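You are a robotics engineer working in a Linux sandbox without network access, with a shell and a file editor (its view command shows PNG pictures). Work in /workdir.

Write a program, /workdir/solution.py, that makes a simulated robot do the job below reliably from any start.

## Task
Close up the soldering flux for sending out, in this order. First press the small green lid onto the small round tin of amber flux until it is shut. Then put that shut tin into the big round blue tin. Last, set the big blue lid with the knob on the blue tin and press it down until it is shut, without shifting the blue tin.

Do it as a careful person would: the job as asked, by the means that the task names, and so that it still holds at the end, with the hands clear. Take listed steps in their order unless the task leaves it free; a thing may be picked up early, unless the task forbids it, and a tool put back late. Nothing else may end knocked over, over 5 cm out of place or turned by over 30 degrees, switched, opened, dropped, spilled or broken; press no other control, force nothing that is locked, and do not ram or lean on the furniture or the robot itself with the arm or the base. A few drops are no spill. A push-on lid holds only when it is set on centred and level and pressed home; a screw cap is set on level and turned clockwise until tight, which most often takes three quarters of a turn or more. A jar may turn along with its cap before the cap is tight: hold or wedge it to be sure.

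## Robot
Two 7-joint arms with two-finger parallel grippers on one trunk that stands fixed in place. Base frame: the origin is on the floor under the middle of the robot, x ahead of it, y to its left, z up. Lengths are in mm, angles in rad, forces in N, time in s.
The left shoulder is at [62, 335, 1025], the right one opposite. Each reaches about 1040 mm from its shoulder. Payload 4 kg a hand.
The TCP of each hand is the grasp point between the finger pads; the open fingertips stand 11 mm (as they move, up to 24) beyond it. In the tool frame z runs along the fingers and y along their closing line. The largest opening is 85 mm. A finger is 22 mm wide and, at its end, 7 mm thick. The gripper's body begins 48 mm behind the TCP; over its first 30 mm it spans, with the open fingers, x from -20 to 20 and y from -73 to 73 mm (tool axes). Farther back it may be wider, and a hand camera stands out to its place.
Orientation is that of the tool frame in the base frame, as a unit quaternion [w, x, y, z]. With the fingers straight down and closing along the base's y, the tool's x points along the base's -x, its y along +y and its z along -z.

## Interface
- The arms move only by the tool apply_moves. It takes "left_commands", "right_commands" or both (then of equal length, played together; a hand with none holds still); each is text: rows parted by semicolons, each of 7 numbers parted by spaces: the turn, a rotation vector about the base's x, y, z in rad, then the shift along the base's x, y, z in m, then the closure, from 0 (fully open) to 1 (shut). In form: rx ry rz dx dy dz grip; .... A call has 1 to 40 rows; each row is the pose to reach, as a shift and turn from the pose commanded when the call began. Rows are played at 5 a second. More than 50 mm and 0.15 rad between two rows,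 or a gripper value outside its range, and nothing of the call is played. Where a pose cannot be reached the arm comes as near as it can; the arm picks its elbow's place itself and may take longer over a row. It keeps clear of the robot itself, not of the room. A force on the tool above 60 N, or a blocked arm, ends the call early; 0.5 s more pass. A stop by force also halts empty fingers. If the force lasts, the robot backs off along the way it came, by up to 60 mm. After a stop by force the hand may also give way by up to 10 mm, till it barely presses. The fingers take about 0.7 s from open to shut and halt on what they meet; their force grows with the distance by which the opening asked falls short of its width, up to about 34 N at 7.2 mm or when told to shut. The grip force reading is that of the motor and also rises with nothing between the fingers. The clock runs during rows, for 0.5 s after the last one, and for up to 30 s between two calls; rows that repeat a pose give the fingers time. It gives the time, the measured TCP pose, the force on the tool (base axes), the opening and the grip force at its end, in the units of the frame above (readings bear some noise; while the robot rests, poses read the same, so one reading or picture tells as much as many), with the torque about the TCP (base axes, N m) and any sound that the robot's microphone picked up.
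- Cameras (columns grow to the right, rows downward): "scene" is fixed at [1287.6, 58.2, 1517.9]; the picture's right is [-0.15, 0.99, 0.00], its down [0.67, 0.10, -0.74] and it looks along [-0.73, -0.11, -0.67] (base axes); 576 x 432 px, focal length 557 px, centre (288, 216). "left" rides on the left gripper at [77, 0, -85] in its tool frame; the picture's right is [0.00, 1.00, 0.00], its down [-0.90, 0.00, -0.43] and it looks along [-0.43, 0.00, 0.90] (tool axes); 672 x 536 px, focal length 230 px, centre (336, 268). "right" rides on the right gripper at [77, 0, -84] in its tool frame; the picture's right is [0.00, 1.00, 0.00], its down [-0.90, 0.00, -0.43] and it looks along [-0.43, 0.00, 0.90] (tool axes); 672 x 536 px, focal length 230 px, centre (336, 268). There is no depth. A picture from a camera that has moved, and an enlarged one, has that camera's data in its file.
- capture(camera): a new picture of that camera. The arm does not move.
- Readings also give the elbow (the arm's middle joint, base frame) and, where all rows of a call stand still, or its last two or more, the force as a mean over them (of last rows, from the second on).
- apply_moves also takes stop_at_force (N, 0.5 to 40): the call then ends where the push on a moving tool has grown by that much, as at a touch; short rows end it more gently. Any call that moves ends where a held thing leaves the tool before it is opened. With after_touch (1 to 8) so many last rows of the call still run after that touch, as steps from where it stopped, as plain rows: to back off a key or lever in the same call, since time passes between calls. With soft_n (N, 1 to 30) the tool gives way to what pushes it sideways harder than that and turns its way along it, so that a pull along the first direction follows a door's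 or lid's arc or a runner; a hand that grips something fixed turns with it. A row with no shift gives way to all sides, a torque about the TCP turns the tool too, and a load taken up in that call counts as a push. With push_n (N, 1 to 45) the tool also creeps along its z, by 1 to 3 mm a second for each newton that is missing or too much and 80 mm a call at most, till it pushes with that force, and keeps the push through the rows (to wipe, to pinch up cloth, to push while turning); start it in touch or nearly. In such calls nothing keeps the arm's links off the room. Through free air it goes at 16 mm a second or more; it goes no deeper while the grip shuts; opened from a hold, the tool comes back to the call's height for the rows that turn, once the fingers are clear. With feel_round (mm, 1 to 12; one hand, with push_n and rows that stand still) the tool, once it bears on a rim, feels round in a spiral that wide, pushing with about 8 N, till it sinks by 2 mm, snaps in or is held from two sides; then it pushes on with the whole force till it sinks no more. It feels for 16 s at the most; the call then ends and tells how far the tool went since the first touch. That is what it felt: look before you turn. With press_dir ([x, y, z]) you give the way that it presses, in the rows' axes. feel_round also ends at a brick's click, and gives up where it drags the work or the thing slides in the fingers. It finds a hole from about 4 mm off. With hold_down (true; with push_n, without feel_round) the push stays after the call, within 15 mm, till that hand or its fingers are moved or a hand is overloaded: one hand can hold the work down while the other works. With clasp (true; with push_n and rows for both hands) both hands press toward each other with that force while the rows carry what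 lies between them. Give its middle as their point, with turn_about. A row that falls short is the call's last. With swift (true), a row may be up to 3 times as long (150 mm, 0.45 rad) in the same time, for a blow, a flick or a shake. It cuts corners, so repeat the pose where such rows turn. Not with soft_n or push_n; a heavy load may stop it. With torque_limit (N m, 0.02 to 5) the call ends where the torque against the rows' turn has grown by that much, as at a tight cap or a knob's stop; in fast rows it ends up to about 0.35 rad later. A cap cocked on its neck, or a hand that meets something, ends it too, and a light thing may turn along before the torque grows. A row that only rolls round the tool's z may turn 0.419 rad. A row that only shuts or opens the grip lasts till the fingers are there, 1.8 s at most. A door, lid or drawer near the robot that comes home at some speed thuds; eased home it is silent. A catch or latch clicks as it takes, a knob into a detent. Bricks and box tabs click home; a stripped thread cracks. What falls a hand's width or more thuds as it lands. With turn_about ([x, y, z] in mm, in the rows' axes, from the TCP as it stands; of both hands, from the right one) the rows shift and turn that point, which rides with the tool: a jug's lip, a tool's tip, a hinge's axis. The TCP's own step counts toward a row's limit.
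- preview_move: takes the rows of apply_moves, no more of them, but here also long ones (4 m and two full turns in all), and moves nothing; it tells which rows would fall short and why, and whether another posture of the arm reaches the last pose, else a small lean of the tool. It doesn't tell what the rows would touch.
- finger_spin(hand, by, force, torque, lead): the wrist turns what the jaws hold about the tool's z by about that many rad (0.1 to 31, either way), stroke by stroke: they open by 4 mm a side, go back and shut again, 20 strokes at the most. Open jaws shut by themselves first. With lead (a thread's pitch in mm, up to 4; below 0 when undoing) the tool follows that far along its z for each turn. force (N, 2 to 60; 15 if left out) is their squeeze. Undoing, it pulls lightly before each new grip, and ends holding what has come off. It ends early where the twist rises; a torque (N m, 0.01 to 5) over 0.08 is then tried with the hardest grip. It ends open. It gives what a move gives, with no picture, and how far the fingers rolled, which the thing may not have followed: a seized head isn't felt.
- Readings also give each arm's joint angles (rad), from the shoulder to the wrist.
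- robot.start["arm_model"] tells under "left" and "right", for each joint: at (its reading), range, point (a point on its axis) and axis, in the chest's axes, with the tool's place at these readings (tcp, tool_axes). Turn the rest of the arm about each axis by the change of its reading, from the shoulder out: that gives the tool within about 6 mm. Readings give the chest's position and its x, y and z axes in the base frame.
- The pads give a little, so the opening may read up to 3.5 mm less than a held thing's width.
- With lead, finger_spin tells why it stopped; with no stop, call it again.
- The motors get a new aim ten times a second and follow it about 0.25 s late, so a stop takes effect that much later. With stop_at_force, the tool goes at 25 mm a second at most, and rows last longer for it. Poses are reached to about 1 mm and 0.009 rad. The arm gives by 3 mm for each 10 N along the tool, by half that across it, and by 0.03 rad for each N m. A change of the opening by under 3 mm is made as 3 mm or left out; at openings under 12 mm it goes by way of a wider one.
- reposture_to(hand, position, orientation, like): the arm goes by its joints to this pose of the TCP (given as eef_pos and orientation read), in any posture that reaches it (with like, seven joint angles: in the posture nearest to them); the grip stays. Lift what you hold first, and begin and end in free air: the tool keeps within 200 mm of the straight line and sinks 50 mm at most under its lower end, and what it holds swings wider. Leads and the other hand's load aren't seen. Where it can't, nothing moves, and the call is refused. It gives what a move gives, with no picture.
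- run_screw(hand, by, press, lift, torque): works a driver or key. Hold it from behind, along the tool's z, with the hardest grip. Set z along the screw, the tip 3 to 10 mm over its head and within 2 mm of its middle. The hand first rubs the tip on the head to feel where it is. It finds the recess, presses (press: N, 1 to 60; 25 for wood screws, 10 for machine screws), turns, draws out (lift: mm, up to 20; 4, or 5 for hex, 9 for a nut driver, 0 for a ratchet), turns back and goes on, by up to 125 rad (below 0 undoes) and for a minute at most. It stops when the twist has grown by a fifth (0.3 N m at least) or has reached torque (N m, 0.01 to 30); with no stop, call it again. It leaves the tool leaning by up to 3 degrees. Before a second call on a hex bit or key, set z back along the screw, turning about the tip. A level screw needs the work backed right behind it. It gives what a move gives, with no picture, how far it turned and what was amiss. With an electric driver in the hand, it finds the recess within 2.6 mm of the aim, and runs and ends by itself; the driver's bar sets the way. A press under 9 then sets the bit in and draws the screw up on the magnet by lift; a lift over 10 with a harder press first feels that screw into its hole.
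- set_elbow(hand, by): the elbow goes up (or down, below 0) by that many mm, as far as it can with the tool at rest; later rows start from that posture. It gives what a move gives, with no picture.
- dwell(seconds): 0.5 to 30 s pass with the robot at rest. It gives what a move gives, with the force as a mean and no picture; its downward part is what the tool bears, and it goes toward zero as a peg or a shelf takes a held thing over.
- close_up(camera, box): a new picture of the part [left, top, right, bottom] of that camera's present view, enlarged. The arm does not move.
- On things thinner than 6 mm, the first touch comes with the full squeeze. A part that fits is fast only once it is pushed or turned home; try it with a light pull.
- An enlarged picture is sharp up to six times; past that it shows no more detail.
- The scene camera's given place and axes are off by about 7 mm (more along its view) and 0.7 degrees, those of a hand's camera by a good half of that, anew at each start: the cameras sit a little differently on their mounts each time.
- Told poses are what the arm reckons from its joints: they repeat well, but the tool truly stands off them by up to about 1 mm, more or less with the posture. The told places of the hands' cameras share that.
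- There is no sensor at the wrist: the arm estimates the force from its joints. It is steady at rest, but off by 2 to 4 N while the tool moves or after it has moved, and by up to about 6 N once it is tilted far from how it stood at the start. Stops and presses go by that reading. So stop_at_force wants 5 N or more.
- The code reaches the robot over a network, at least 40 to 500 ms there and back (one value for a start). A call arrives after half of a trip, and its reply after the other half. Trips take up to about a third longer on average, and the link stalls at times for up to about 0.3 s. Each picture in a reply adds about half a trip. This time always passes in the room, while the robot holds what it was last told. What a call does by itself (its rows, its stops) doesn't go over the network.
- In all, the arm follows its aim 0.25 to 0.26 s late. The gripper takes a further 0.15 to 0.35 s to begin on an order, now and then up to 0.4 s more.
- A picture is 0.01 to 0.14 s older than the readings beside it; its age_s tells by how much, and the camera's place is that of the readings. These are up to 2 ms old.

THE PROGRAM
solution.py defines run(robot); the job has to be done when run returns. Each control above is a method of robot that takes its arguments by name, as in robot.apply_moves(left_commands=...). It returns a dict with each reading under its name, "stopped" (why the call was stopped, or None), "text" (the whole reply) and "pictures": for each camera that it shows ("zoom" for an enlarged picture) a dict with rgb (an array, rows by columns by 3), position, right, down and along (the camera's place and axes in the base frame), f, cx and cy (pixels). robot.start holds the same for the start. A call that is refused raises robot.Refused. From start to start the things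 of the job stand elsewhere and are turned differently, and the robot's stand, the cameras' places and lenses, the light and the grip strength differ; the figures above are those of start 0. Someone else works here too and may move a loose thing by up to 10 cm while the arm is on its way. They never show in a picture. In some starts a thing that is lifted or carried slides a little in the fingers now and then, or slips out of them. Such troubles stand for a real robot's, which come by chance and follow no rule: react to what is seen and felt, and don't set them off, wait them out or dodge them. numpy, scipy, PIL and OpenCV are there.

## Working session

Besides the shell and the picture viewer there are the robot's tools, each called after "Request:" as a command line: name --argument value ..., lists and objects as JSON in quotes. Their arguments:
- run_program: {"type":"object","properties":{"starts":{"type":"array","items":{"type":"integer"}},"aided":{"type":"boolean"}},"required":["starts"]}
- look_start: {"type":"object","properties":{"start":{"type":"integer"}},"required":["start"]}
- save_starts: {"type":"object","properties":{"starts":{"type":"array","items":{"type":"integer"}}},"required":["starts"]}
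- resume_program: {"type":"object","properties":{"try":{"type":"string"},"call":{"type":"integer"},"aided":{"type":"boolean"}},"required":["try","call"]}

Start 0 reads:
time_s: 0.0
left_eef_pos: [450.3, 93.4, 1109.3]
left_orientation: [0.0, 0.0, 1.0, 0.0]
left_contact_force: [0.0, 0.0, 0.0]
left_moment: [0.0, 0.0, 0.0]
left_gripper_width: 85.3
left_grasp_force: 0.1
left_joint angles: [0.297, 0.374, -0.389, 1.223, 0.138, 1.571, 2.48]
left_elbow: [205.9, 292.1, 1417.9]
right_eef_pos: [470.5, -272.2, 1069.9]
right_orientation: [0.0, 0.0, 1.0, 0.0]
right_contact_force: [0.0, 0.0, 0.0]
right_moment: [0.0, 0.0, 0.0]
right_gripper_width: 85.3
right_grasp_force: 0.0
right_joint angles: [-0.665, 0.595, -1.403, 1.463, 0.586, 1.567, 2.433]
right_elbow: [235.1, -481.2, 1377.0]
chest position: [-0.1, -0.1, 1024.7]
chest axes: [[1.0, -0.0002, 0.0], [0.0002, 1.0, 0.0], [0.0, 0.0, 1.0]]
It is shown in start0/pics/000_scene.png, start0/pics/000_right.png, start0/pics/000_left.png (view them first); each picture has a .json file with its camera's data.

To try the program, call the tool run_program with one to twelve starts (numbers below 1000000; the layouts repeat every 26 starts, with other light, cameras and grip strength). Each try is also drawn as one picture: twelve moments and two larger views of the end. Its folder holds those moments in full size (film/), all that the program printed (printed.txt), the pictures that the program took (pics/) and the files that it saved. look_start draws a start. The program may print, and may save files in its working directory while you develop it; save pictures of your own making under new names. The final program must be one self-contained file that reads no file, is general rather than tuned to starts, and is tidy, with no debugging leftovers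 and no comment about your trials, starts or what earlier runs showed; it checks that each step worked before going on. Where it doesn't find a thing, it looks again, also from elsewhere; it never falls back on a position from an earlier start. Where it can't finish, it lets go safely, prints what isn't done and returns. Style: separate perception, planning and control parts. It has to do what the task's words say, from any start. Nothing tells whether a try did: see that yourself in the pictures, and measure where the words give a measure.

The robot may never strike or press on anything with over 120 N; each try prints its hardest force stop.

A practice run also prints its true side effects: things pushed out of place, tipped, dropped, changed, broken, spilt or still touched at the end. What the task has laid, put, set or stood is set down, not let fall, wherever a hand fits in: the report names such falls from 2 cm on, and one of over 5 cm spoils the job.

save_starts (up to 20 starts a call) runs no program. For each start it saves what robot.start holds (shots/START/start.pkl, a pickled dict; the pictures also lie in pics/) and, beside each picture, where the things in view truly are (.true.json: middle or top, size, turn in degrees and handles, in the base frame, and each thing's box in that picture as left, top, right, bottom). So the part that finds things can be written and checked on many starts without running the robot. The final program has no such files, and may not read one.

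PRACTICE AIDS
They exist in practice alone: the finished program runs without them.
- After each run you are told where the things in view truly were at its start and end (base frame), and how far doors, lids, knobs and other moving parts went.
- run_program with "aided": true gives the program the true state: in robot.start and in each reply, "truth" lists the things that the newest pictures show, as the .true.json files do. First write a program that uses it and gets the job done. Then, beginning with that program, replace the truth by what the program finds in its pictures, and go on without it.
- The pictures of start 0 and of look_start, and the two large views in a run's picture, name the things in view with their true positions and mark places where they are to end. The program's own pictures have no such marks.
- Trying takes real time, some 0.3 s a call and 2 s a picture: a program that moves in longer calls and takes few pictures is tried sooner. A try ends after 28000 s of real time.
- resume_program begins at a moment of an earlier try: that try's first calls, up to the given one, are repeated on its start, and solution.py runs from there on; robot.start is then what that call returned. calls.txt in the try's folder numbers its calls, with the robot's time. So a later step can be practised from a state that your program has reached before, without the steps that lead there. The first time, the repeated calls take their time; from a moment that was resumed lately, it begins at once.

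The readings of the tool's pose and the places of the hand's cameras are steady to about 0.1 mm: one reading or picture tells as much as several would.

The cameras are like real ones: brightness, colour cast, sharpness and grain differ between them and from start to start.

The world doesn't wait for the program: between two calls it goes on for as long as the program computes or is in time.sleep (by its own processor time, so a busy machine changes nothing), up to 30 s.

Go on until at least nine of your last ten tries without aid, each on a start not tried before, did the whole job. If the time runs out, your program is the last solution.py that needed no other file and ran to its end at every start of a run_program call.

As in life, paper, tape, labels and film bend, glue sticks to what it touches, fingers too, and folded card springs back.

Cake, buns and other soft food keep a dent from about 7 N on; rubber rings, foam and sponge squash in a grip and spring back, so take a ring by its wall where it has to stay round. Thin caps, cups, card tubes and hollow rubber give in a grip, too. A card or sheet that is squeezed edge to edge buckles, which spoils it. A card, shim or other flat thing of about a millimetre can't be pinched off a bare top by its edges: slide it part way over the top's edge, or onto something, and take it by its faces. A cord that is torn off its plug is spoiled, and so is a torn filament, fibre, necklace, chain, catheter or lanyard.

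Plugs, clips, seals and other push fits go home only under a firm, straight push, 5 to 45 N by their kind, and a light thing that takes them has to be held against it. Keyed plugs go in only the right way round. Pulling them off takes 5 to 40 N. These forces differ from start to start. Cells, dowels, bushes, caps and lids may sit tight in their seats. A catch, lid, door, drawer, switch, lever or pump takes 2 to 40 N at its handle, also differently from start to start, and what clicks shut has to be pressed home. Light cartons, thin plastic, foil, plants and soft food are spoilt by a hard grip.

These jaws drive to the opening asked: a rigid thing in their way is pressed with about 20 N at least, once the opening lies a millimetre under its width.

```bash
cd /workdir; ls -laR . | head -50; cat start0/pics/*.json; nproc; python3 -V
```

```text
.:
total 16
drwxr-xr-x  4 agent agent 4096 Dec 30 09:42 .
drwxr-xr-x 22 root  root  4096 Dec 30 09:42 ..
drwxr-xr-x  2 agent agent 4096 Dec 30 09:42 pics
drwxr-xr-x  3 agent agent 4096 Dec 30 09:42 start0

./pics:
total 8
drwxr-xr-x 2 agent agent 4096 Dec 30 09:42 .
drwxr-xr-x 4 agent agent 4096 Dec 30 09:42 ..

./start0:
total 12
drwxr-xr-x 3 agent agent 4096 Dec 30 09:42 .
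drwxr-xr-x 4 agent agent 4096 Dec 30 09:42 ..
drwxr-xr-x 2 agent agent 4096 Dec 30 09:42 pics

./start0/pics:
total 1476
drwxr-xr-x 2 agent agent   4096 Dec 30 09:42 .
drwxr-xr-x 3 agent agent   4096 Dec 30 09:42 ..
-rw-r--r-- 1 agent agent    192 Jan  1  1970 000_left.json
-rw-r--r-- 1 agent agent 540051 Jan  1  1970 000_left.png
-rw-r--r-- 1 agent agent    193 Jan  1  1970 000_right.json
-rw-r--r-- 1 agent agent 520874 Jan  1  1970 000_right.png
-rw-r--r-- 1 agent agent    196 Jan  1  1970 000_scene.json
-rw-r--r-- 1 agent agent 423008 Jan  1  1970 000_scene.png
{"position": [373.8, 94.1, 1193.9], "right": [0.0003, 1.0, 0.0004], "down": [0.9018, -0.0004, 0.4321], "along": [0.4321, 0.0002, -0.9018], "f": 230.4, "cx": 336.0, "cy": 268.0, "age_s": 0.043}{"position": [393.4, -271.6, 1154.1], "right": [0.001, 1.0, 0.0006], "down": [0.9018, -0.0012, 0.4321], "along": [0.4321, 0.0001, -0.9018], "f": 230.4, "cx": 336.0, "cy": 268.0, "age_s": 0.051}{"position": [1287.6, 58.2, 1517.9], "right": [-0.1518, 0.9884, 0.0], "down": [0.6655, 0.1022, -0.7394], "along": [-0.7308, -0.1122, -0.6733], "f": 556.6, "cx": 288.0, "cy": 216.0, "age_s": 0.076}2
Python 3.13.15
```

View /workdir/start0/pics/000_scene.png

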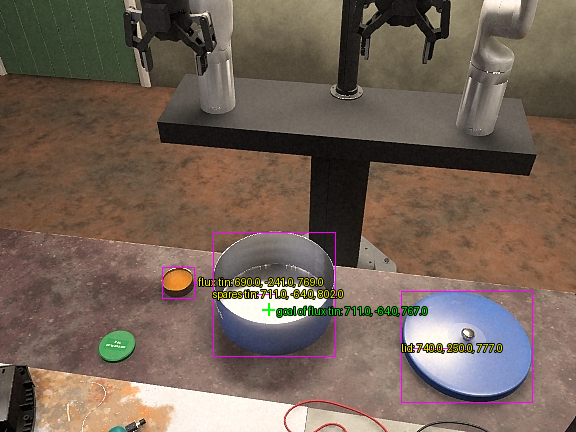

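View /workdir/start0/pics/000_right.png

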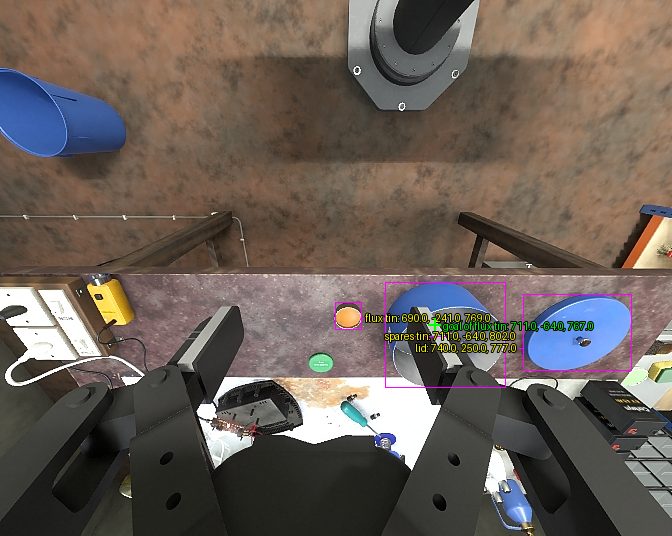

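View /workdir/start0/pics/000_left.png

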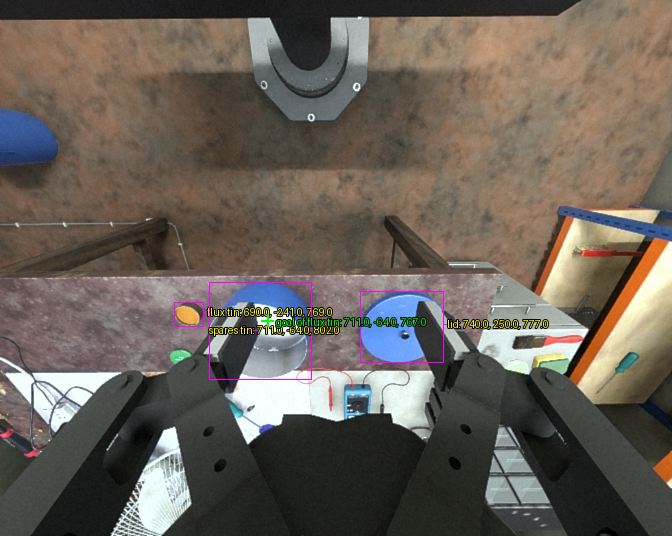

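Request:
save_starts --starts '[0,1,2,3,4,5,6,7,8,9,10,11,12]'

```text
shots/0: start.pkl, pics/000_scene.true.json, pics/000_right.true.json, pics/000_left.true.json
shots/1: start.pkl, pics/000_scene.true.json, pics/000_right.true.json, pics/000_left.true.json
shots/2: start.pkl, pics/000_scene.true.json, pics/000_right.true.json, pics/000_left.true.json
shots/3: start.pkl, pics/000_scene.true.json, pics/000_right.true.json, pics/000_left.true.json
shots/4: start.pkl, pics/000_scene.true.json, pics/000_right.true.json, pics/000_left.true.json
shots/5: start.pkl, pics/000_scene.true.json, pics/000_right.true.json, pics/000_left.true.json
shots/6: start.pkl, pics/000_scene.true.json, pics/000_right.true.json, pics/000_left.true.json
shots/7: start.pkl, pics/000_scene.true.json, pics/000_right.true.json, pics/000_left.true.json
shots/8: start.pkl, pics/000_scene.true.json, pics/000_right.true.json, pics/000_left.true.json
shots/9: start.pkl, pics/000_scene.true.json, pics/000_right.true.json, pics/000_left.true.json
shots/10: start.pkl, pics/000_scene.true.json, pics/000_right.true.json, pics/000_left.true.json
shots/11: start.pkl, pics/000_scene.true.json, pics/000_right.true.json, pics/000_left.true.json
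shots/12: start.pkl, pics/000_scene.true.json, pics/000_right.true.json, pics/000_left.true.json
```

```bash
cd /workdir; ls -R shots/0; cat shots/0/pics/*.true.json; python3 -c "
import pickle
s=pickle.load(open('shots/0/start.pkl','rb'))
for k,v in s.items():
    if k=='pictures':
        for c,p in v.items(): print(c,{a:(b if a!='rgb' else b.shape) for a,b in p.items()})
    else: print(k,v)
"
python3 -c "
from PIL import Image
W=Image.new('RGB',(576*3,432*4))
for i in range(12):
    W.paste(Image.open(f'shots/{i+1}/pics/000_scene.png'),((i%3)*576,(i//3)*432))
W.save('m.png')
"
```

```text
shots/0:
pics
start.pkl

shots/0/pics:
000_left.json
000_left.png
000_left.true.json
000_right.json
000_right.png
000_right.true.json
000_scene.json
000_scene.png
000_scene.true.json
{"time_s": 0.0, "things": [{"name": "flux tin", "centre": [690.0, -241.0, 769.0], "size": [54.0, 54.0, 18.0], "yaw": 52.0, "tilt": 0, "foot_top_z": [760.0, 778.0], "box": [174, 302, 203, 326]}, {"name": "spares tin", "centre": [711.0, -64.0, 802.0], "size": [196.0, 196.0, 85.0], "yaw": 17.0, "tilt": 0, "foot_top_z": [760.0, 845.0], "box": [209, 282, 311, 379]}, {"name": "lid", "centre": [740.0, 250.0, 777.0], "size": [202.0, 202.0, 34.0], "yaw": -90.0, "tilt": 0, "foot_top_z": [760.0, 794.0], "handles": [[740.0, 250.0, 789.0]], "box": [360, 291, 443, 362]}]}{"time_s": 0.0, "things": [{"name": "flux tin", "centre": [690.0, -241.0, 769.0], "size": [54.0, 54.0, 18.0], "yaw": 52.0, "tilt": 0, "foot_top_z": [760.0, 778.0], "box": [335, 302, 361, 329]}, {"name": "spares tin", "centre": [711.0, -64.0, 802.0], "size": [196.0, 196.0, 85.0], "yaw": 17.0, "tilt": 0, "foot_top_z": [760.0, 845.0], "box": [385, 282, 505, 387]}, {"name": "lid", "centre": [740.0, 250.0, 777.0], "size": [202.0, 202.0, 34.0], "yaw": -90.0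, "tilt": 0, "foot_top_z": [760.0, 794.0], "handles": [[740.0, 250.0, 789.0]], "box": [523, 294, 631, 370]}]}{"time_s": 0.0, "things": [{"name": "flux tin", "centre": [690.0, -241.0, 769.0], "size": [54.0, 54.0, 18.0], "yaw": 52.0, "tilt": 0, "foot_top_z": [760.0, 778.0], "box": [162, 267, 194, 298]}, {"name": "spares tin", "centre": [711.0, -64.0, 802.0], "size": [196.0, 196.0, 85.0], "yaw": 17.0, "tilt": 0, "foot_top_z": [760.0, 845.0], "box": [213, 232, 335, 356]}, {"name": "lid", "centre": [740.0, 250.0, 777.0], "size": [202.0, 202.0, 34.0], "yaw": -90.0, "tilt": 0, "foot_top_z": [760.0, 794.0], "handles": [[740.0, 250.0, 789.0]], "box": [401, 291, 532, 402]}]}stopped None
text time_s: 0.0
left_eef_pos: [450.3, 93.4, 1109.3]
left_orientation: [0.0, 0.0, 1.0, 0.0]
left_contact_force: [0.0, 0.0, 0.0]
left_moment: [0.0, 0.0, 0.0]
left_gripper_width: 85.3
left_grasp_force: 0.1
left_joint angles: [0.297, 0.374, -0.389, 1.223, 0.138, 1.571, 2.48]
left_elbow: [205.9, 292.1, 1417.9]
right_eef_pos: [470.5, -272.2, 1069.9]
right_orientation: [0.0, 0.0, 1.0, 0.0]
right_contact_force: [0.0, 0.0, 0.0]
right_moment: [0.0, 0.0, 0.0]
right_gripper_width: 85.3
right_grasp_force: 0.0
right_joint angles: [-0.665, 0.595, -1.403, 1.463, 0.586, 1.567, 2.433]
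right_elbow: [235.1, -481.2, 1377.0]
chest position: [-0.1, -0.1, 1024.7]
chest axes: [[1.0, -0.0002, 0.0], [0.0002, 1.0, 0.0], [0.0, 0.0, 1.0]]
time_s 0.0
left_eef_pos [450.3, 93.4, 1109.3]
left_orientation [0.0, 0.0, 1.0, 0.0]
left_contact_force [0.0, 0.0, 0.0]
left_moment [0.0, 0.0, 0.0]
left_gripper_width 85.3
left_grasp_force 0.1
left_joint angles [0.297, 0.374, -0.389, 1.223, 0.138, 1.571, 2.48]
left_elbow [205.9, 292.1, 1417.9]
right_eef_pos [470.5, -272.2, 1069.9]
right_orientation [0.0, 0.0, 1.0, 0.0]
right_contact_force [0.0, 0.0, 0.0]
right_moment [0.0, 0.0, 0.0]
right_gripper_width 85.3
right_grasp_force 0.0
right_joint angles [-0.665, 0.595, -1.403, 1.463, 0.586, 1.567, 2.433]
right_elbow [235.1, -481.2, 1377.0]
chest position [-0.1, -0.1, 1024.7]
chest axes [[1.0, -0.0002, 0.0], [0.0002, 1.0, 0.0], [0.0, 0.0, 1.0]]
scene {'position': array([1287.6,   58.2, 1517.9]), 'right': array([-0.1518,  0.9884,  0.    ]), 'down': array([ 0.6655,  0.1022, -0.7394]), 'along': array([-0.7308, -0.1122, -0.6733]), 'f': 556.6, 'cx': 288.0, 'cy': 216.0, 'age_s': 0.076, 'rgb': (432, 576, 3)}
right {'position': array([ 393.4, -271.6, 1154.1]), 'right': array([1.e-03, 1.e+00, 6.e-04]), 'down': array([ 0.9018, -0.0012,  0.4321]), 'along': array([ 4.321e-01,  1.000e-04, -9.018e-01]), 'f': 230.4, 'cx': 336.0, 'cy': 268.0, 'age_s': 0.051, 'rgb': (536, 672, 3)}
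left {'position': array([ 373.8,   94.1, 1193.9]), 'right': array([3.e-04, 1.e+00, 4.e-04]), 'down': array([ 9.018e-01, -4.000e-04,  4.321e-01]), 'along': array([ 4.321e-01,  2.000e-04, -9.018e-01]), 'f': 230.4, 'cx': 336.0, 'cy': 268.0, 'age_s': 0.043, 'rgb': (536, 672, 3)}
arm_model {'left': {'at': [0.29618, 0.3728, -0.38903, 1.22278, 0.13858, 1.57149, 2.48064], 'range': [[-3.05433, 3.05433], [-2.19911, 2.19911], [-3.05433, 3.05433], [0.03491, 2.53073], [-3.05433, 3.05433], [-2.04204, 2.04204], [-3.05433, 3.05433]], 'point': [[60.0, 330.0, -128.4], [61.6, 335.1, 0.0], [136.7, 318.9, 195.9], [206.1, 291.5, 392.8], [366.8, 158.7, 393.8], [450.3, 93.5, 393.9], [450.3, 93.3, 226.5]], 'axis': [[0.0, 0.0, -1.0], [0.2918, 0.9565, 0.0], [0.3483, -0.1063, 0.9313], [0.6079, 0.7819, -0.1381], [0.7896, -0.6137, 0.0009], [0.6137, 0.7896, 0.0], [0.0002, -0.0002, -1.0]], 'slides': [False, False, False, False, False, False, False], 'tcp': [450.3, 93.3, 84.4], 'tool_axes': [[-1.0, -0.0003, -0.0002], [-0.0003, 1.0, -0.0002], [0.0002, -0.0002, -1.0]]}, 'right': {'at': [-0.6641, 0.59498, -1.40324, 1.46224, 0.58573, 1.56713, 2.43369], 'range': [[-3.05433, 3.05433], [-2.19911, 2.19911], [-3.05433, 3.05433], [0.03491, 2.53073], [-3.05433, 3.05433], [-2.04204, 2.04204], [-3.05433, 3.05433]], 'point': [[60.0, -330.0, -128.4], [56.7, -334.2, 0.0], [145.6, -411.9, 174.2], [235.0, -480.6, 352.0], [390.0, -341.1, 354.8], [470.4, -272.1, 354.5], [470.4, -272.0, 187.0]], 'axis': [[0.0, 0.0, 1.0], [0.6164, 0.7875, 0.0], [-0.4414, 0.3455, -0.8281], [-0.5402, 0.6346, 0.5527], [-0.7601, -0.6498, 0.0032], [-0.6498, 0.7601, -0.0001], [-0.0004, -0.0002, 1.0]], 'slides': [False, False, False, False, False, False, False], 'tcp': [470.5, -271.9, 45.0], 'tool_axes': [[-1.0, 0.0007, -0.0004], [0.0007, 1.0, 0.0002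], [0.0004, 0.0002, -1.0]]}}
```

View /workdir/m.png

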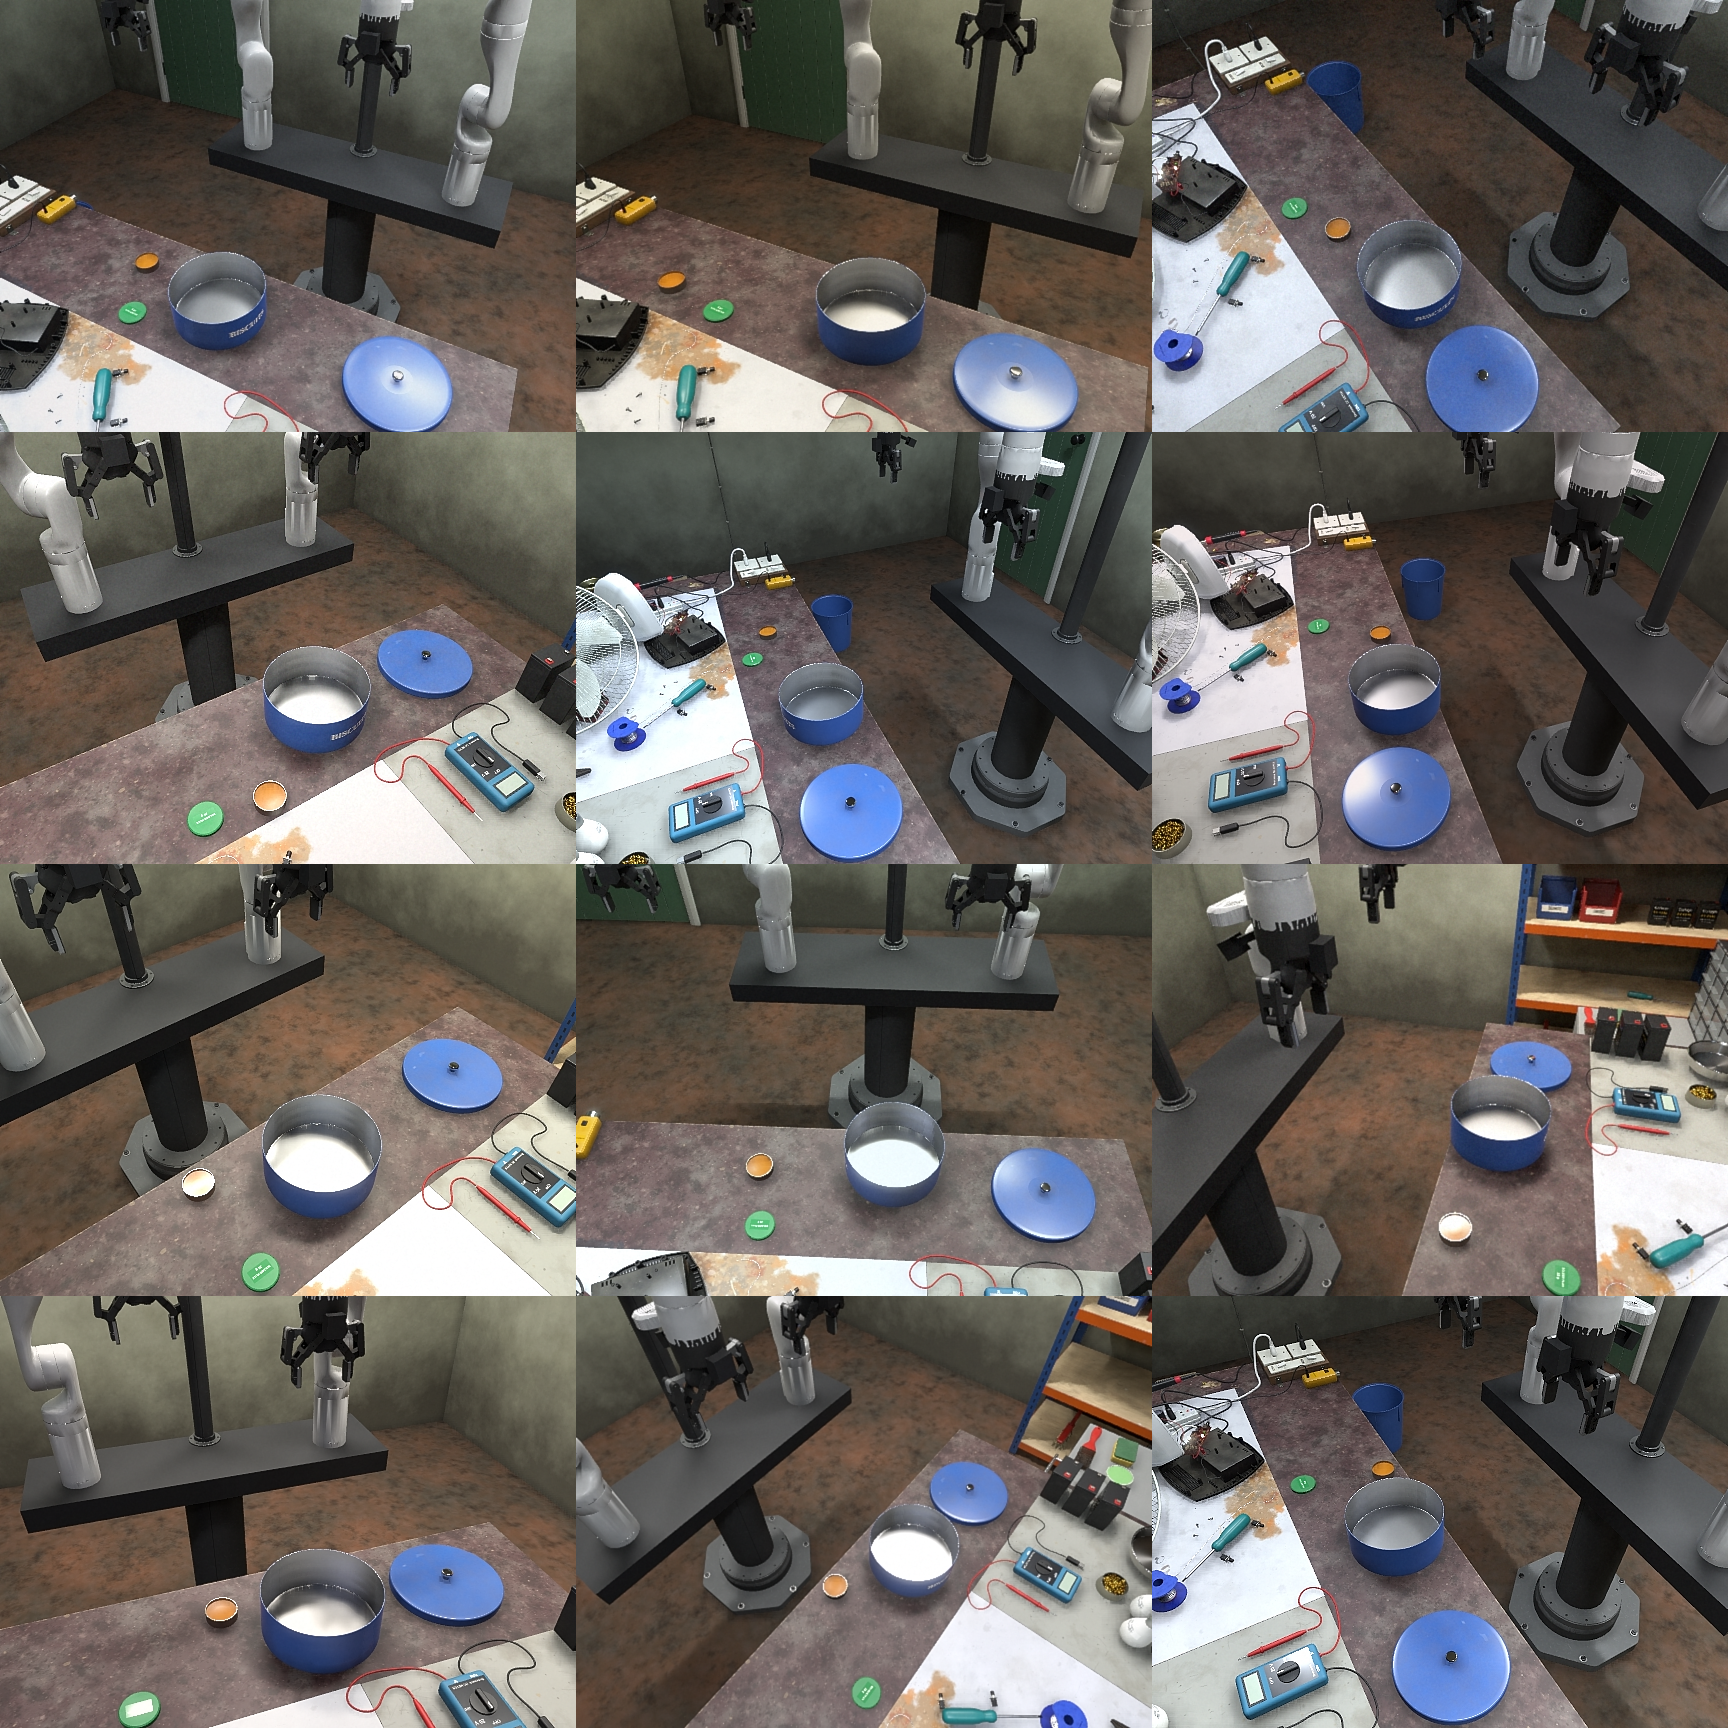

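```bash
cd /workdir; python3 -c "
import json,pickle
for i in range(13):
    d={}
    for c in ['scene','left','right']:
        for t in json.load(open(f'shots/{i}/pics/000_{c}.true.json'))['things']: d[t['name']]=t
    s=pickle.load(open(f'shots/{i}/start.pkl','rb'))
    print(i,[(k,v['centre'],v['size'],v['foot_top_z']) for k,v in d.items()])
    print('    ',s['left_eef_pos'],s['right_eef_pos'],s['chest position'],s['pictures']['scene']['position'],s['pictures']['scene']['f'],s['pictures']['left']['f'],s['pictures']['right']['f'], s['left_orientation'],s['right_orientation'])
"
python3 -c "
from PIL import Image
W=Image.new('RGB',(672*3,536*2))
for i in range(6):
    W.paste(Image.open(f'shots/{i*2+1}/pics/000_right.png'),((i%3)*672,(i//3)*536))
W.save('m.png')
"
```

```text
0 [('flux tin', [690.0, -241.0, 769.0], [54.0, 54.0, 18.0], [760.0, 778.0]), ('spares tin', [711.0, -64.0, 802.0], [196.0, 196.0, 85.0], [760.0, 845.0]), ('lid', [740.0, 250.0, 777.0], [202.0, 202.0, 34.0], [760.0, 794.0])]
     [450.3, 93.4, 1109.3] [470.5, -272.2, 1069.9] [-0.1, -0.1, 1024.7] [1287.6   58.2 1517.9] 556.6 230.4 230.4 [0.0, 0.0, 1.0, 0.0] [0.0, 0.0, 1.0, 0.0]
1 [('flux tin', [700.0, -266.0, 769.0], [54.0, 54.0, 18.0], [760.0, 778.0]), ('spares tin', [742.0, -35.0, 802.0], [196.0, 196.0, 85.0], [760.0, 845.0]), ('lid', [740.0, 350.0, 777.0], [202.0, 202.0, 34.0], [760.0, 794.0])]
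     [356.2, 122.6, 1153.4] [297.8, -582.1, 1107.3] [-0.1, 0.1, 1024.7] [1297.6  399.9 1577.6] 486.0 230.4 230.4 [0.0, 0.0, 1.0, 0.0] [0.0, 0.0, 1.0, 0.0]
2 [('flux tin', [811.0, -386.0, 769.0], [54.0, 54.0, 18.0], [760.0, 778.0]), ('spares tin', [728.0, 28.0, 802.0], [196.0, 196.0, 85.0], [760.0, 845.0]), ('lid', [740.0, 300.0, 777.0], [202.0, 202.0, 34.0], [760.0, 794.0])]
     [361.1, 104.6, 1161.5] [296.9, -583.6, 1104.1] [0.1, -0.3, 1024.9] [1364.   341.6 1474.2] 520.7 230.4 230.4 [0.0, 0.0, 1.0, 0.0] [0.0, 0.0, 1.0, 0.0]
3 [('flux tin', [782.0, -135.0, 769.0], [54.0, 54.0, 18.0], [760.0, 778.0]), ('spares tin', [728.0, 64.0, 802.0], [196.0, 196.0, 85.0], [760.0, 845.0]), ('lid', [740.0, 300.0, 777.0], [202.0, 202.0, 34.0], [760.0, 794.0])]
     [418.3, 190.7, 1158.9] [430.2, -161.0, 1075.5] [0.1, 0.1, 1024.7] [ 967.   476.3 1634.3] 485.5 230.4 230.4 [0.0, 0.0, 1.0, 0.0] [-0.001, 0.001, 1.0, 0.0]
4 [('flux tin', [804.0, -196.0, 769.0], [54.0, 54.0, 18.0], [760.0, 778.0]), ('spares tin', [682.0, -28.0, 802.0], [196.0, 196.0, 85.0], [760.0, 845.0]), ('lid', [690.0, 250.0, 777.0], [202.0, 202.0, 34.0], [760.0, 794.0])]
     [429.6, 163.4, 1107.4] [393.1, -239.3, 1118.6] [0.0, 0.1, 1024.8] [1157.1 -380.4 1462.5] 462.6 230.4 230.4 [0.0, 0.0, 1.0, -0.001] [0.001, 0.001, 1.0, 0.001]
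5 [('flux tin', [811.0, -357.0, 769.0], [54.0, 54.0, 18.0], [760.0, 778.0]), ('spares tin', [759.0, 33.0, 802.0], [196.0, 196.0, 85.0], [760.0, 845.0]), ('lid', [790.0, 300.0, 777.0], [202.0, 202.0, 34.0], [760.0, 794.0])]
     [363.9, 95.4, 1154.9] [300.6, -581.2, 1124.0] [-0.1, 0.0, 1024.8] [ 942.4  727.7 1503.4] 410.0 230.4 230.4 [0.0, 0.0, 1.0, 0.0] [0.0, 0.0, 1.0, -0.001]
6 [('flux tin', [677.0, -160.0, 769.0], [54.0, 54.0, 18.0], [760.0, 778.0]), ('spares tin', [686.0, 69.0, 802.0], [196.0, 196.0, 85.0], [760.0, 845.0]), ('lid', [740.0, 300.0, 777.0], [202.0, 202.0, 34.0], [760.0, 794.0])]
     [404.5, 218.8, 1134.2] [419.5, -187.8, 1146.0] [0.0, 0.1, 1024.8] [ 789.6  716.5 1499. ] 431.9 230.4 230.4 [0.001, -0.001, 1.0, 0.0] [0.0, 0.003, 1.0, 0.0]
7 [('flux tin', [597.0, -197.0, 769.0], [54.0, 54.0, 18.0], [760.0, 778.0]), ('spares tin', [693.0, -10.0, 802.0], [196.0, 196.0, 85.0], [760.0, 845.0]), ('lid', [690.0, 350.0, 777.0], [202.0, 202.0, 34.0], [760.0, 794.0])]
     [440.7, 130.1, 1076.4] [418.0, -191.7, 1159.0] [0.1, 0.1, 1024.8] [1040.9 -349.9 1501.9] 489.8 230.4 230.4 [0.0, 0.001, 1.0, 0.0] [0.0, -0.001, 1.0, 0.0]
8 [('flux tin', [757.0, -270.0, 769.0], [54.0, 54.0, 18.0], [760.0, 778.0]), ('spares tin', [733.0, 2.0, 802.0], [196.0, 196.0, 85.0], [760.0, 845.0]), ('lid', [790.0, 300.0, 777.0], [202.0, 202.0, 34.0], [760.0, 794.0])]
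     [434.5, 150.4, 1143.5] [300.0, -581.3, 1071.9] [0.0, 0.2, 1025.0] [1290.1  -29.2 1722.1] 523.6 230.4 230.4 [0.0, 0.0, 1.0, 0.0] [0.0, 0.0, 1.0, 0.0]
9 [('flux tin', [655.0, -208.0, 769.0], [54.0, 54.0, 18.0], [760.0, 778.0]), ('spares tin', [693.0, 39.0, 802.0], [196.0, 196.0, 85.0], [760.0, 845.0]), ('lid', [740.0, 300.0, 777.0], [202.0, 202.0, 34.0], [760.0, 794.0])]
     [414.2, 199.8, 1154.5] [428.7, -166.5, 1111.9] [0.1, -0.1, 1024.8] [ 733.3 -643.3 1422.9] 454.0 230.4 230.4 [0.0, 0.0, 1.0, 0.0] [0.001, 0.0, 1.0, 0.0]
10 [('flux tin', [638.0, -101.0, 769.0], [54.0, 54.0, 18.0], [760.0, 778.0]), ('spares tin', [710.0, 50.0, 802.0], [196.0, 196.0, 85.0], [760.0, 845.0]), ('lid', [690.0, 300.0, 777.0], [202.0, 202.0, 34.0], [760.0, 794.0])]
     [435.4, 147.7, 1078.1] [349.0, -138.7, 1157.4] [0.0, 0.1, 1024.7] [1256.4 -190.9 1409.3] 514.2 230.4 230.4 [0.0, 0.0, 1.0, 0.0] [0.0, 0.0, 1.0, 0.001]
11 [('flux tin', [590.0, -119.0, 769.0], [54.0, 54.0, 18.0], [760.0, 778.0]), ('spares tin', [680.0, 49.0, 802.0], [196.0, 196.0, 85.0], [760.0, 845.0]), ('lid', [690.0, 300.0, 777.0], [202.0, 202.0, 34.0], [760.0, 794.0])]
     [349.8, 137.9, 1154.2] [359.4, -111.1, 1154.1] [-0.0, -0.2, 1024.7] [ 880.2 -391.7 1619. ] 412.5 230.4 230.4 [0.0, 0.001, 1.0, 0.0] [0.0, 0.0, 1.0, 0.0]
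12 [('flux tin', [598.0, -202.0, 769.0], [54.0, 54.0, 18.0], [760.0, 778.0]), ('spares tin', [655.0, 0.0, 802.0], [196.0, 196.0, 85.0], [760.0, 845.0]), ('lid', [690.0, 300.0, 777.0], [202.0, 202.0, 34.0], [760.0, 794.0])]
     [426.5, 171.5, 1113.5] [424.9, -175.9, 1086.2] [0.1, -0.1, 1024.7] [ 887.5  626.  1547.2] 488.1 230.4 230.4 [0.0, 0.0, 1.0, 0.0] [0.0, 0.0, 1.0, 0.0]
```

View /workdir/m.png

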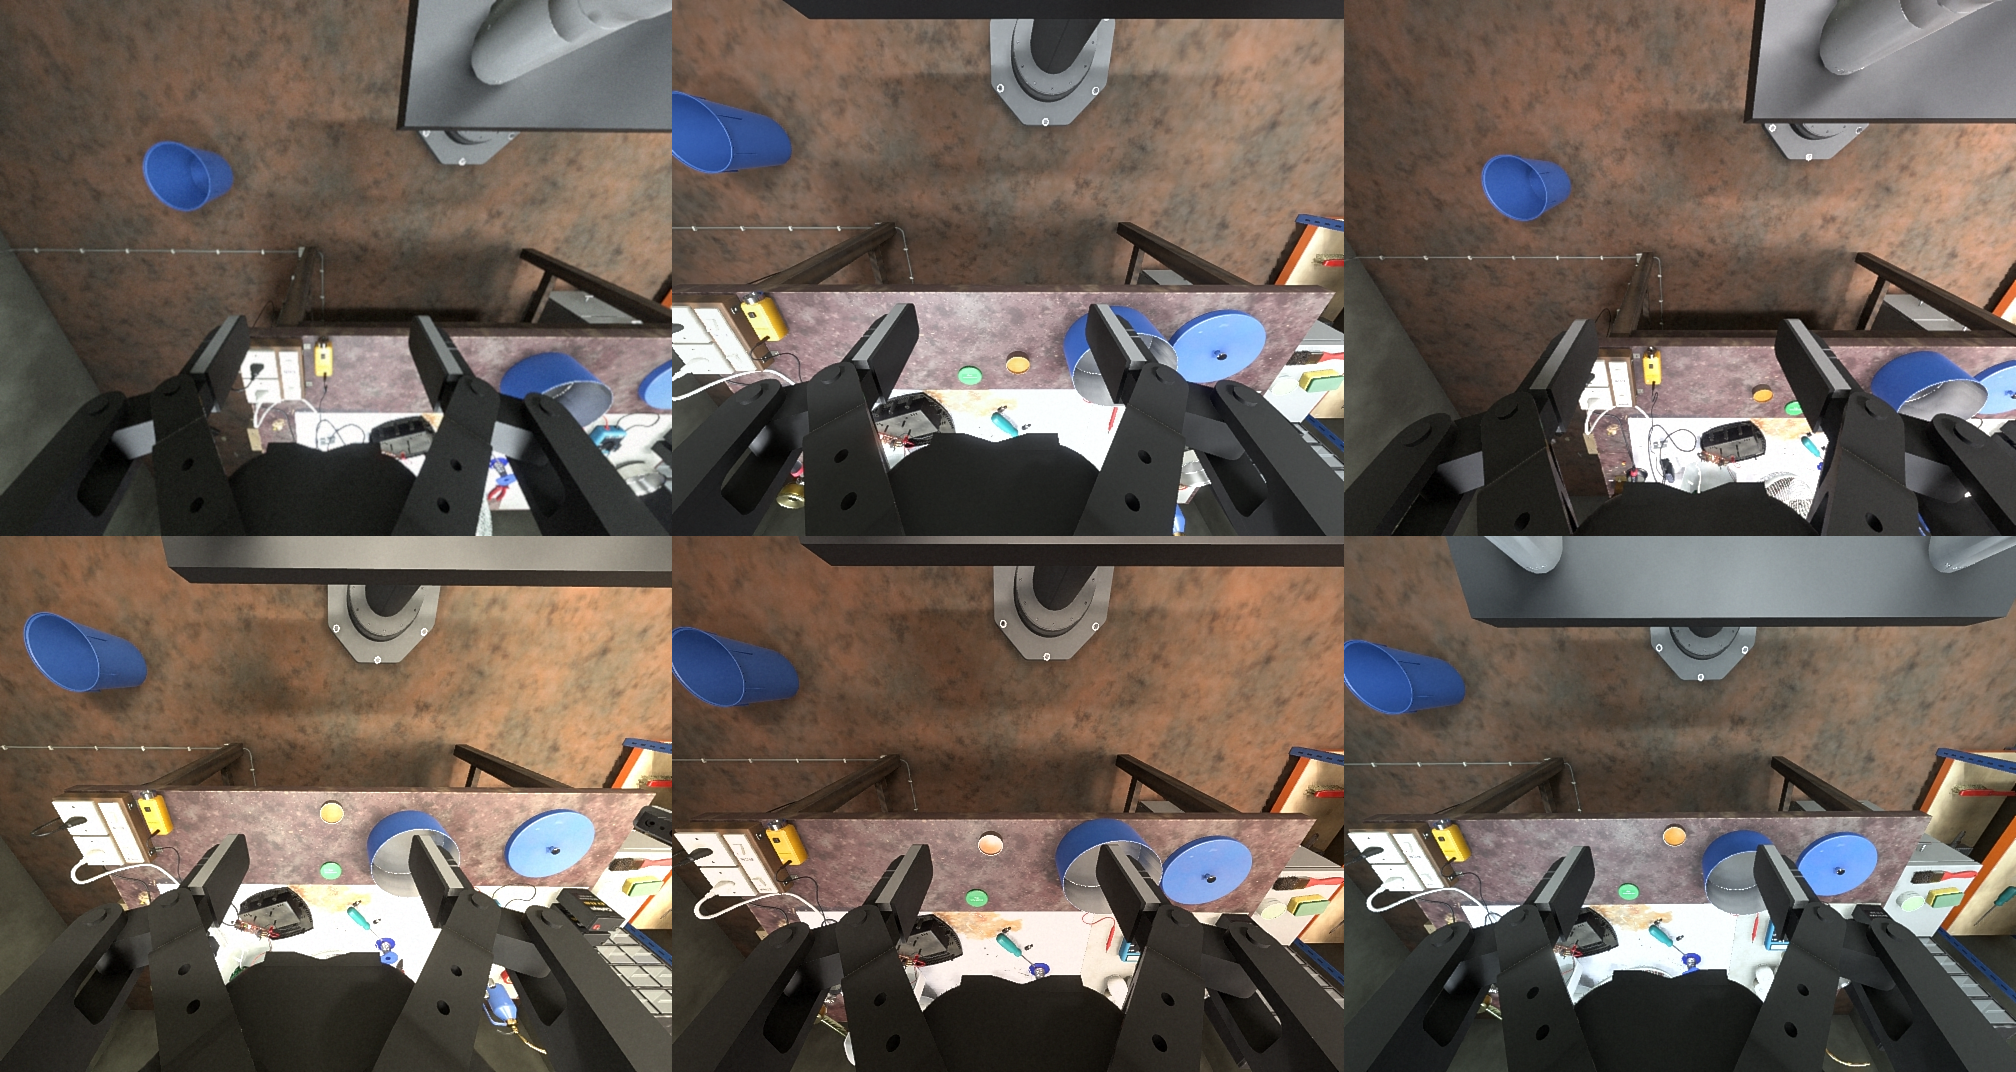

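```bash
mkdir -p /workdir/dev; cd /workdir; cat > dev/base.py <<'EOF'
import numpy as np, pickle
from scipy.spatial.transform import Rotation as Rot
DOWN = Rot.from_quat([0,1,0,0])
def rot_of(q): return Rot.from_quat([q[1],q[2],q[3],q[0]])
class Arm:
    def __init__(s, robot, name):
        s.robot, s.name = robot, name
        s.r = robot.start; s.grip = 0.0
    @property
    def pos(s): return np.array(s.r[s.name+'_eef_pos'],float)
    @property
    def rot(s): return rot_of(s.r[s.name+'_orientation'])
    def rows(s, rows, **kw):
        txt = '; '.join(' '.join('%.5f'%v for v in r) for r in rows)
        s.r = s.robot.apply_moves(**{s.name+'_commands':txt}, **kw)
        return s.r
    def go(s, p, rot=None, grip=None, step=30., hold=1, **kw):
        if grip is not None: s.grip = grip
        d = np.array(p,float)-s.pos
        w = (rot*s.rot.inv()).as_rotvec() if rot is not None else np.zeros(3)
        n = int(max(1,np.ceil(np.linalg.norm(d)/step),np.ceil(np.linalg.norm(w)/0.13)))
        rows = [[*(w*(i+1)/n),*(d*(i+1)/n/1000),s.grip] for i in range(n)]
        rows += [rows[-1]]*hold
        return s.rows(rows, **kw)
def yaw(a): return Rot.from_rotvec([0,0,np.radians(a)])*DOWN
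def project(pic, P):
    d = np.asarray(P,float)-pic['position']
    z = d@pic['along']
    return np.stack([pic['cx']+pic['f']*(d@pic['right'])/z, pic['cy']+pic['f']*(d@pic['down'])/z],-1)
def backproject(pic, uv, z):
    uv=np.asarray(uv,float)
    d = pic['along']+((uv[...,0]-pic['cx'])/pic['f'])[...,None]*pic['right']+((uv[...,1]-pic['cy'])/pic['f'])[...,None]*pic['down']
    return pic['position']+d*((z-pic['position'][2])/d[...,2])[...,None]
EOF
cat dev/base.py > solution.py; cat >> solution.py <<'EOF'
def run(robot):
    print(robot.start.get('truth'))
    sc = robot.start['pictures']['scene']
    out=[]
    g = backproject(sc,[116,345],768); print('green',g)
    T={t['name']:t for t in robot.start['truth']} if isinstance(robot.start['truth'],list) else None
    for P,h in [(g,36),([690,-241,770],36),([711,-64,802],80),([740,250,777],80),([740,250,785],36)]:
        u,v=project(sc,P)
        r=robot.close_up(camera='scene',box=[int(u-h*4/3),int(v-h),int(u+h*4/3),min(432,int(v+h))])
        print(r['text']); out.append(r)
        print({k:(v if k!='rgb' else v.shape) for k,v in r['pictures']['zoom'].items()})
    R=Arm(robot,'right'); L=Arm(robot,'left')
    r=R.go([740,-280,950],yaw(0)); print(r['text']); print(r.keys(), r['pictures'].keys()); out.append(r)
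    r=R.go([g[0],g[1],830],yaw(0)); print(r['text']); out.append(r)
    r=robot.capture(camera='right'); out.append(r); print(r['text'])
    u,v=project(r['pictures']['right'],g)
    r=robot.close_up(camera='right',box=[int(u-84),int(v-67),int(u+84),int(v+67)]); out.append(r)
    r=R.go([690,-241,830],yaw(0)); out.append(r)
    r=robot.capture(camera='right'); out.append(r)
    u,v=project(r['pictures']['right'],[690,-241,770])
    r=robot.close_up(camera='right',box=[int(u-84),int(v-67),int(u+84),int(v+67)]); out.append(r)
    r=R.go([690,-241,950],yaw(0))
    r=R.go([711,-64,950],yaw(0)); out.append(r)
    r=robot.capture(camera='right'); out.append(r)
    L.r=r
    r=L.go([740,250,900],yaw(0)); out.append(r)
    r=robot.capture(camera='left'); out.append(r)
    r=L.go([740,250,830],yaw(0)); out.append(r)
    r=robot.capture(camera='left'); out.append(r)
    u,v=project(r['pictures']['left'],[740,250,785])
    r=robot.close_up(camera='left',box=[int(u-84),int(v-67),int(u+84),int(v+67)]); out.append(r)
    print(r['text'])
    pickle.dump(out,open('explore.pkl','wb'))
EOF
```

```text
(no output)
```

Request:
run_program --starts '[0]' --aided true

```text
start 0: the program crashed; ended at 15 s after 15 calls; force stops 0; side effects: none; picture: runs/002_start0/film.png
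truly, at the start (base frame, mm): flux tin middle [690.0, -241.0, 769.0], turned 52.0 degrees; spares tin middle [711.0, -64.0, 802.0], turned 17.0 degrees; lid middle [740.0, 250.0, 777.0], turned -90.0 degrees
truly, at the end (base frame, mm): flux tin middle [690.0, -241.0, 769.0], turned 52.0 degrees; spares tin middle [711.0, -64.0, 802.0], turned 17.0 degrees; lid middle [740.0, 250.0, 777.0], turned -90.0 degrees; red meter lead middle [903.0, 53.0, 763.0]; flux tin lid middle [830.0, -300.0, 764.0], turned -90.0 degrees; new power switch button middle [946.0, -215.0, 765.0], slid to -0.0 (shut 0.0, open 3.0); new power switch middle [957.0, -228.0, 766.0], turned 130.0 degrees; red meter probe middle [999.0, 75.0, 766.0], turned 180.0 degrees; teal cross screwdriver middle [1043.0, -188.0, 774.0], turned 38.0 degrees; new power switch middle [1034.0, -162.0, 766.0], turned 130.0 degrees; voltmeter dial middle [986.0, 150.0, 793.0], turned to 0.0 degrees (shut 0.0, open 90.0); blue voltmeter middle [1000.0, 150.0, 774.0], turned -90.0 degrees; solder wire middle [1048.0, -225.0, 767.0]; black meter lead middle [925.0, 233.0, 763.0]
truly, parts that move: new power switch button slides from 0 (shut) to 3 (open) mm: -0 at the start, -0 to -0 on the way, -0 at the end; voltmeter dial turns from 0 (shut) to 90 (open) degrees: 0 at the start, 0 to 0 on the way, 0 at the end
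eef_pos: [739.8, -280.0, 949.8]
right_orientation: [-0.001, 0.001, 1.0, 0.0]
right_contact_force: [-0.6, 0.5, -1.3]
right_moment: [-0.18, 0.03, 0.07]
right_gripper_width: 85.3
right_grasp_force: 0.1
right_joint angles: [-0.063, 1.166, -1.009, 0.375, 0.913, 1.759, 2.883]
right_elbow: [443.2, -363.1, 1194.9]
right joints allow a turn about the tool's z of: [5.934, -0.175]
chest position: [-0.1, -0.1, 1024.7]
chest axes: [[1.0, 0.0, 0.0], [0.0, 1.0, 0.0], [0.0, 0.0, 1.0]]
dict_keys(['stopped', 'text', 'time_s', 'left_eef_pos', 'left_orientation', 'left_contact_force', 'left_moment', 'left_gripper_width', 'left_grasp_force', 'left_joint angles', 'left_elbow', 'right_eef_pos', 'right_orientation', 'right_contact_force', 'right_moment', 'right_gripper_width', 'right_grasp_force', 'right_joint angles', 'right_elbow', "right joints allow a turn about the tool's z of", 'chest position', 'chest axes', 'truth', 'pictures']) dict_keys([])
time_s: 6.7
left_eef_pos: [450.3, 93.4, 1109.4]
left_orientation: [0.0, 0.0, 1.0, 0.0]
left_contact_force: [0.1, -0.8, -0.3]
left_moment: [0.05, 0.32, -0.04]
left_gripper_width: 85.3
left_grasp_force: 0.0
left_joint angles: [0.297, 0.374, -0.389, 1.222, 0.138, 1.571, 2.48]
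left_elbow: [205.9, 292.1, 1417.9]
right_eef_pos: [773.8, -285.2, 893.6]
right_orientation: [0.004, 0.0, 1.0, 0.001]
right_contact_force: [-0.7, -0.6, -0.2]
right_moment: [0.07, -0.01, -0.03]
right_gripper_width: 85.3
right_grasp_force: 0.0
right_joint angles: [0.052, 1.328, -0.915, 0.042, 0.906, 1.78, 3.054]
right_elbow: [466.9, -316.1, 1130.9]
right hand out of reach, approached as far as the arm can: row 3 (row 3: joint 4, 7 at its end (1 is at the shoulder); short by 20.0 mm and 0.0 rad)
right joints allow a turn about the tool's z of: [6.109, 0.0]
chest position: [-0.1, -0.1, 1024.7]
chest axes: [[1.0, 0.0, 0.0], [0.0, 1.0, 0.0], [0.0, 0.0, 1.0]]
taken
Traceback (most recent call last):
  File "solution.py", line 59, in run
    r=L.go([740,250,900],yaw(0)); out.append(r)
  File "solution.py", line 19, in go
    d = np.array(p,float)-s.pos
                          ^^^^^
  File "solution.py", line 10, in pos
    def pos(s): return np.array(s.r[s.name+'_eef_pos'],float)
                                ~~~^^^^^^^^^^^^^^^^^^^
KeyError: 'left_eef_pos'
```

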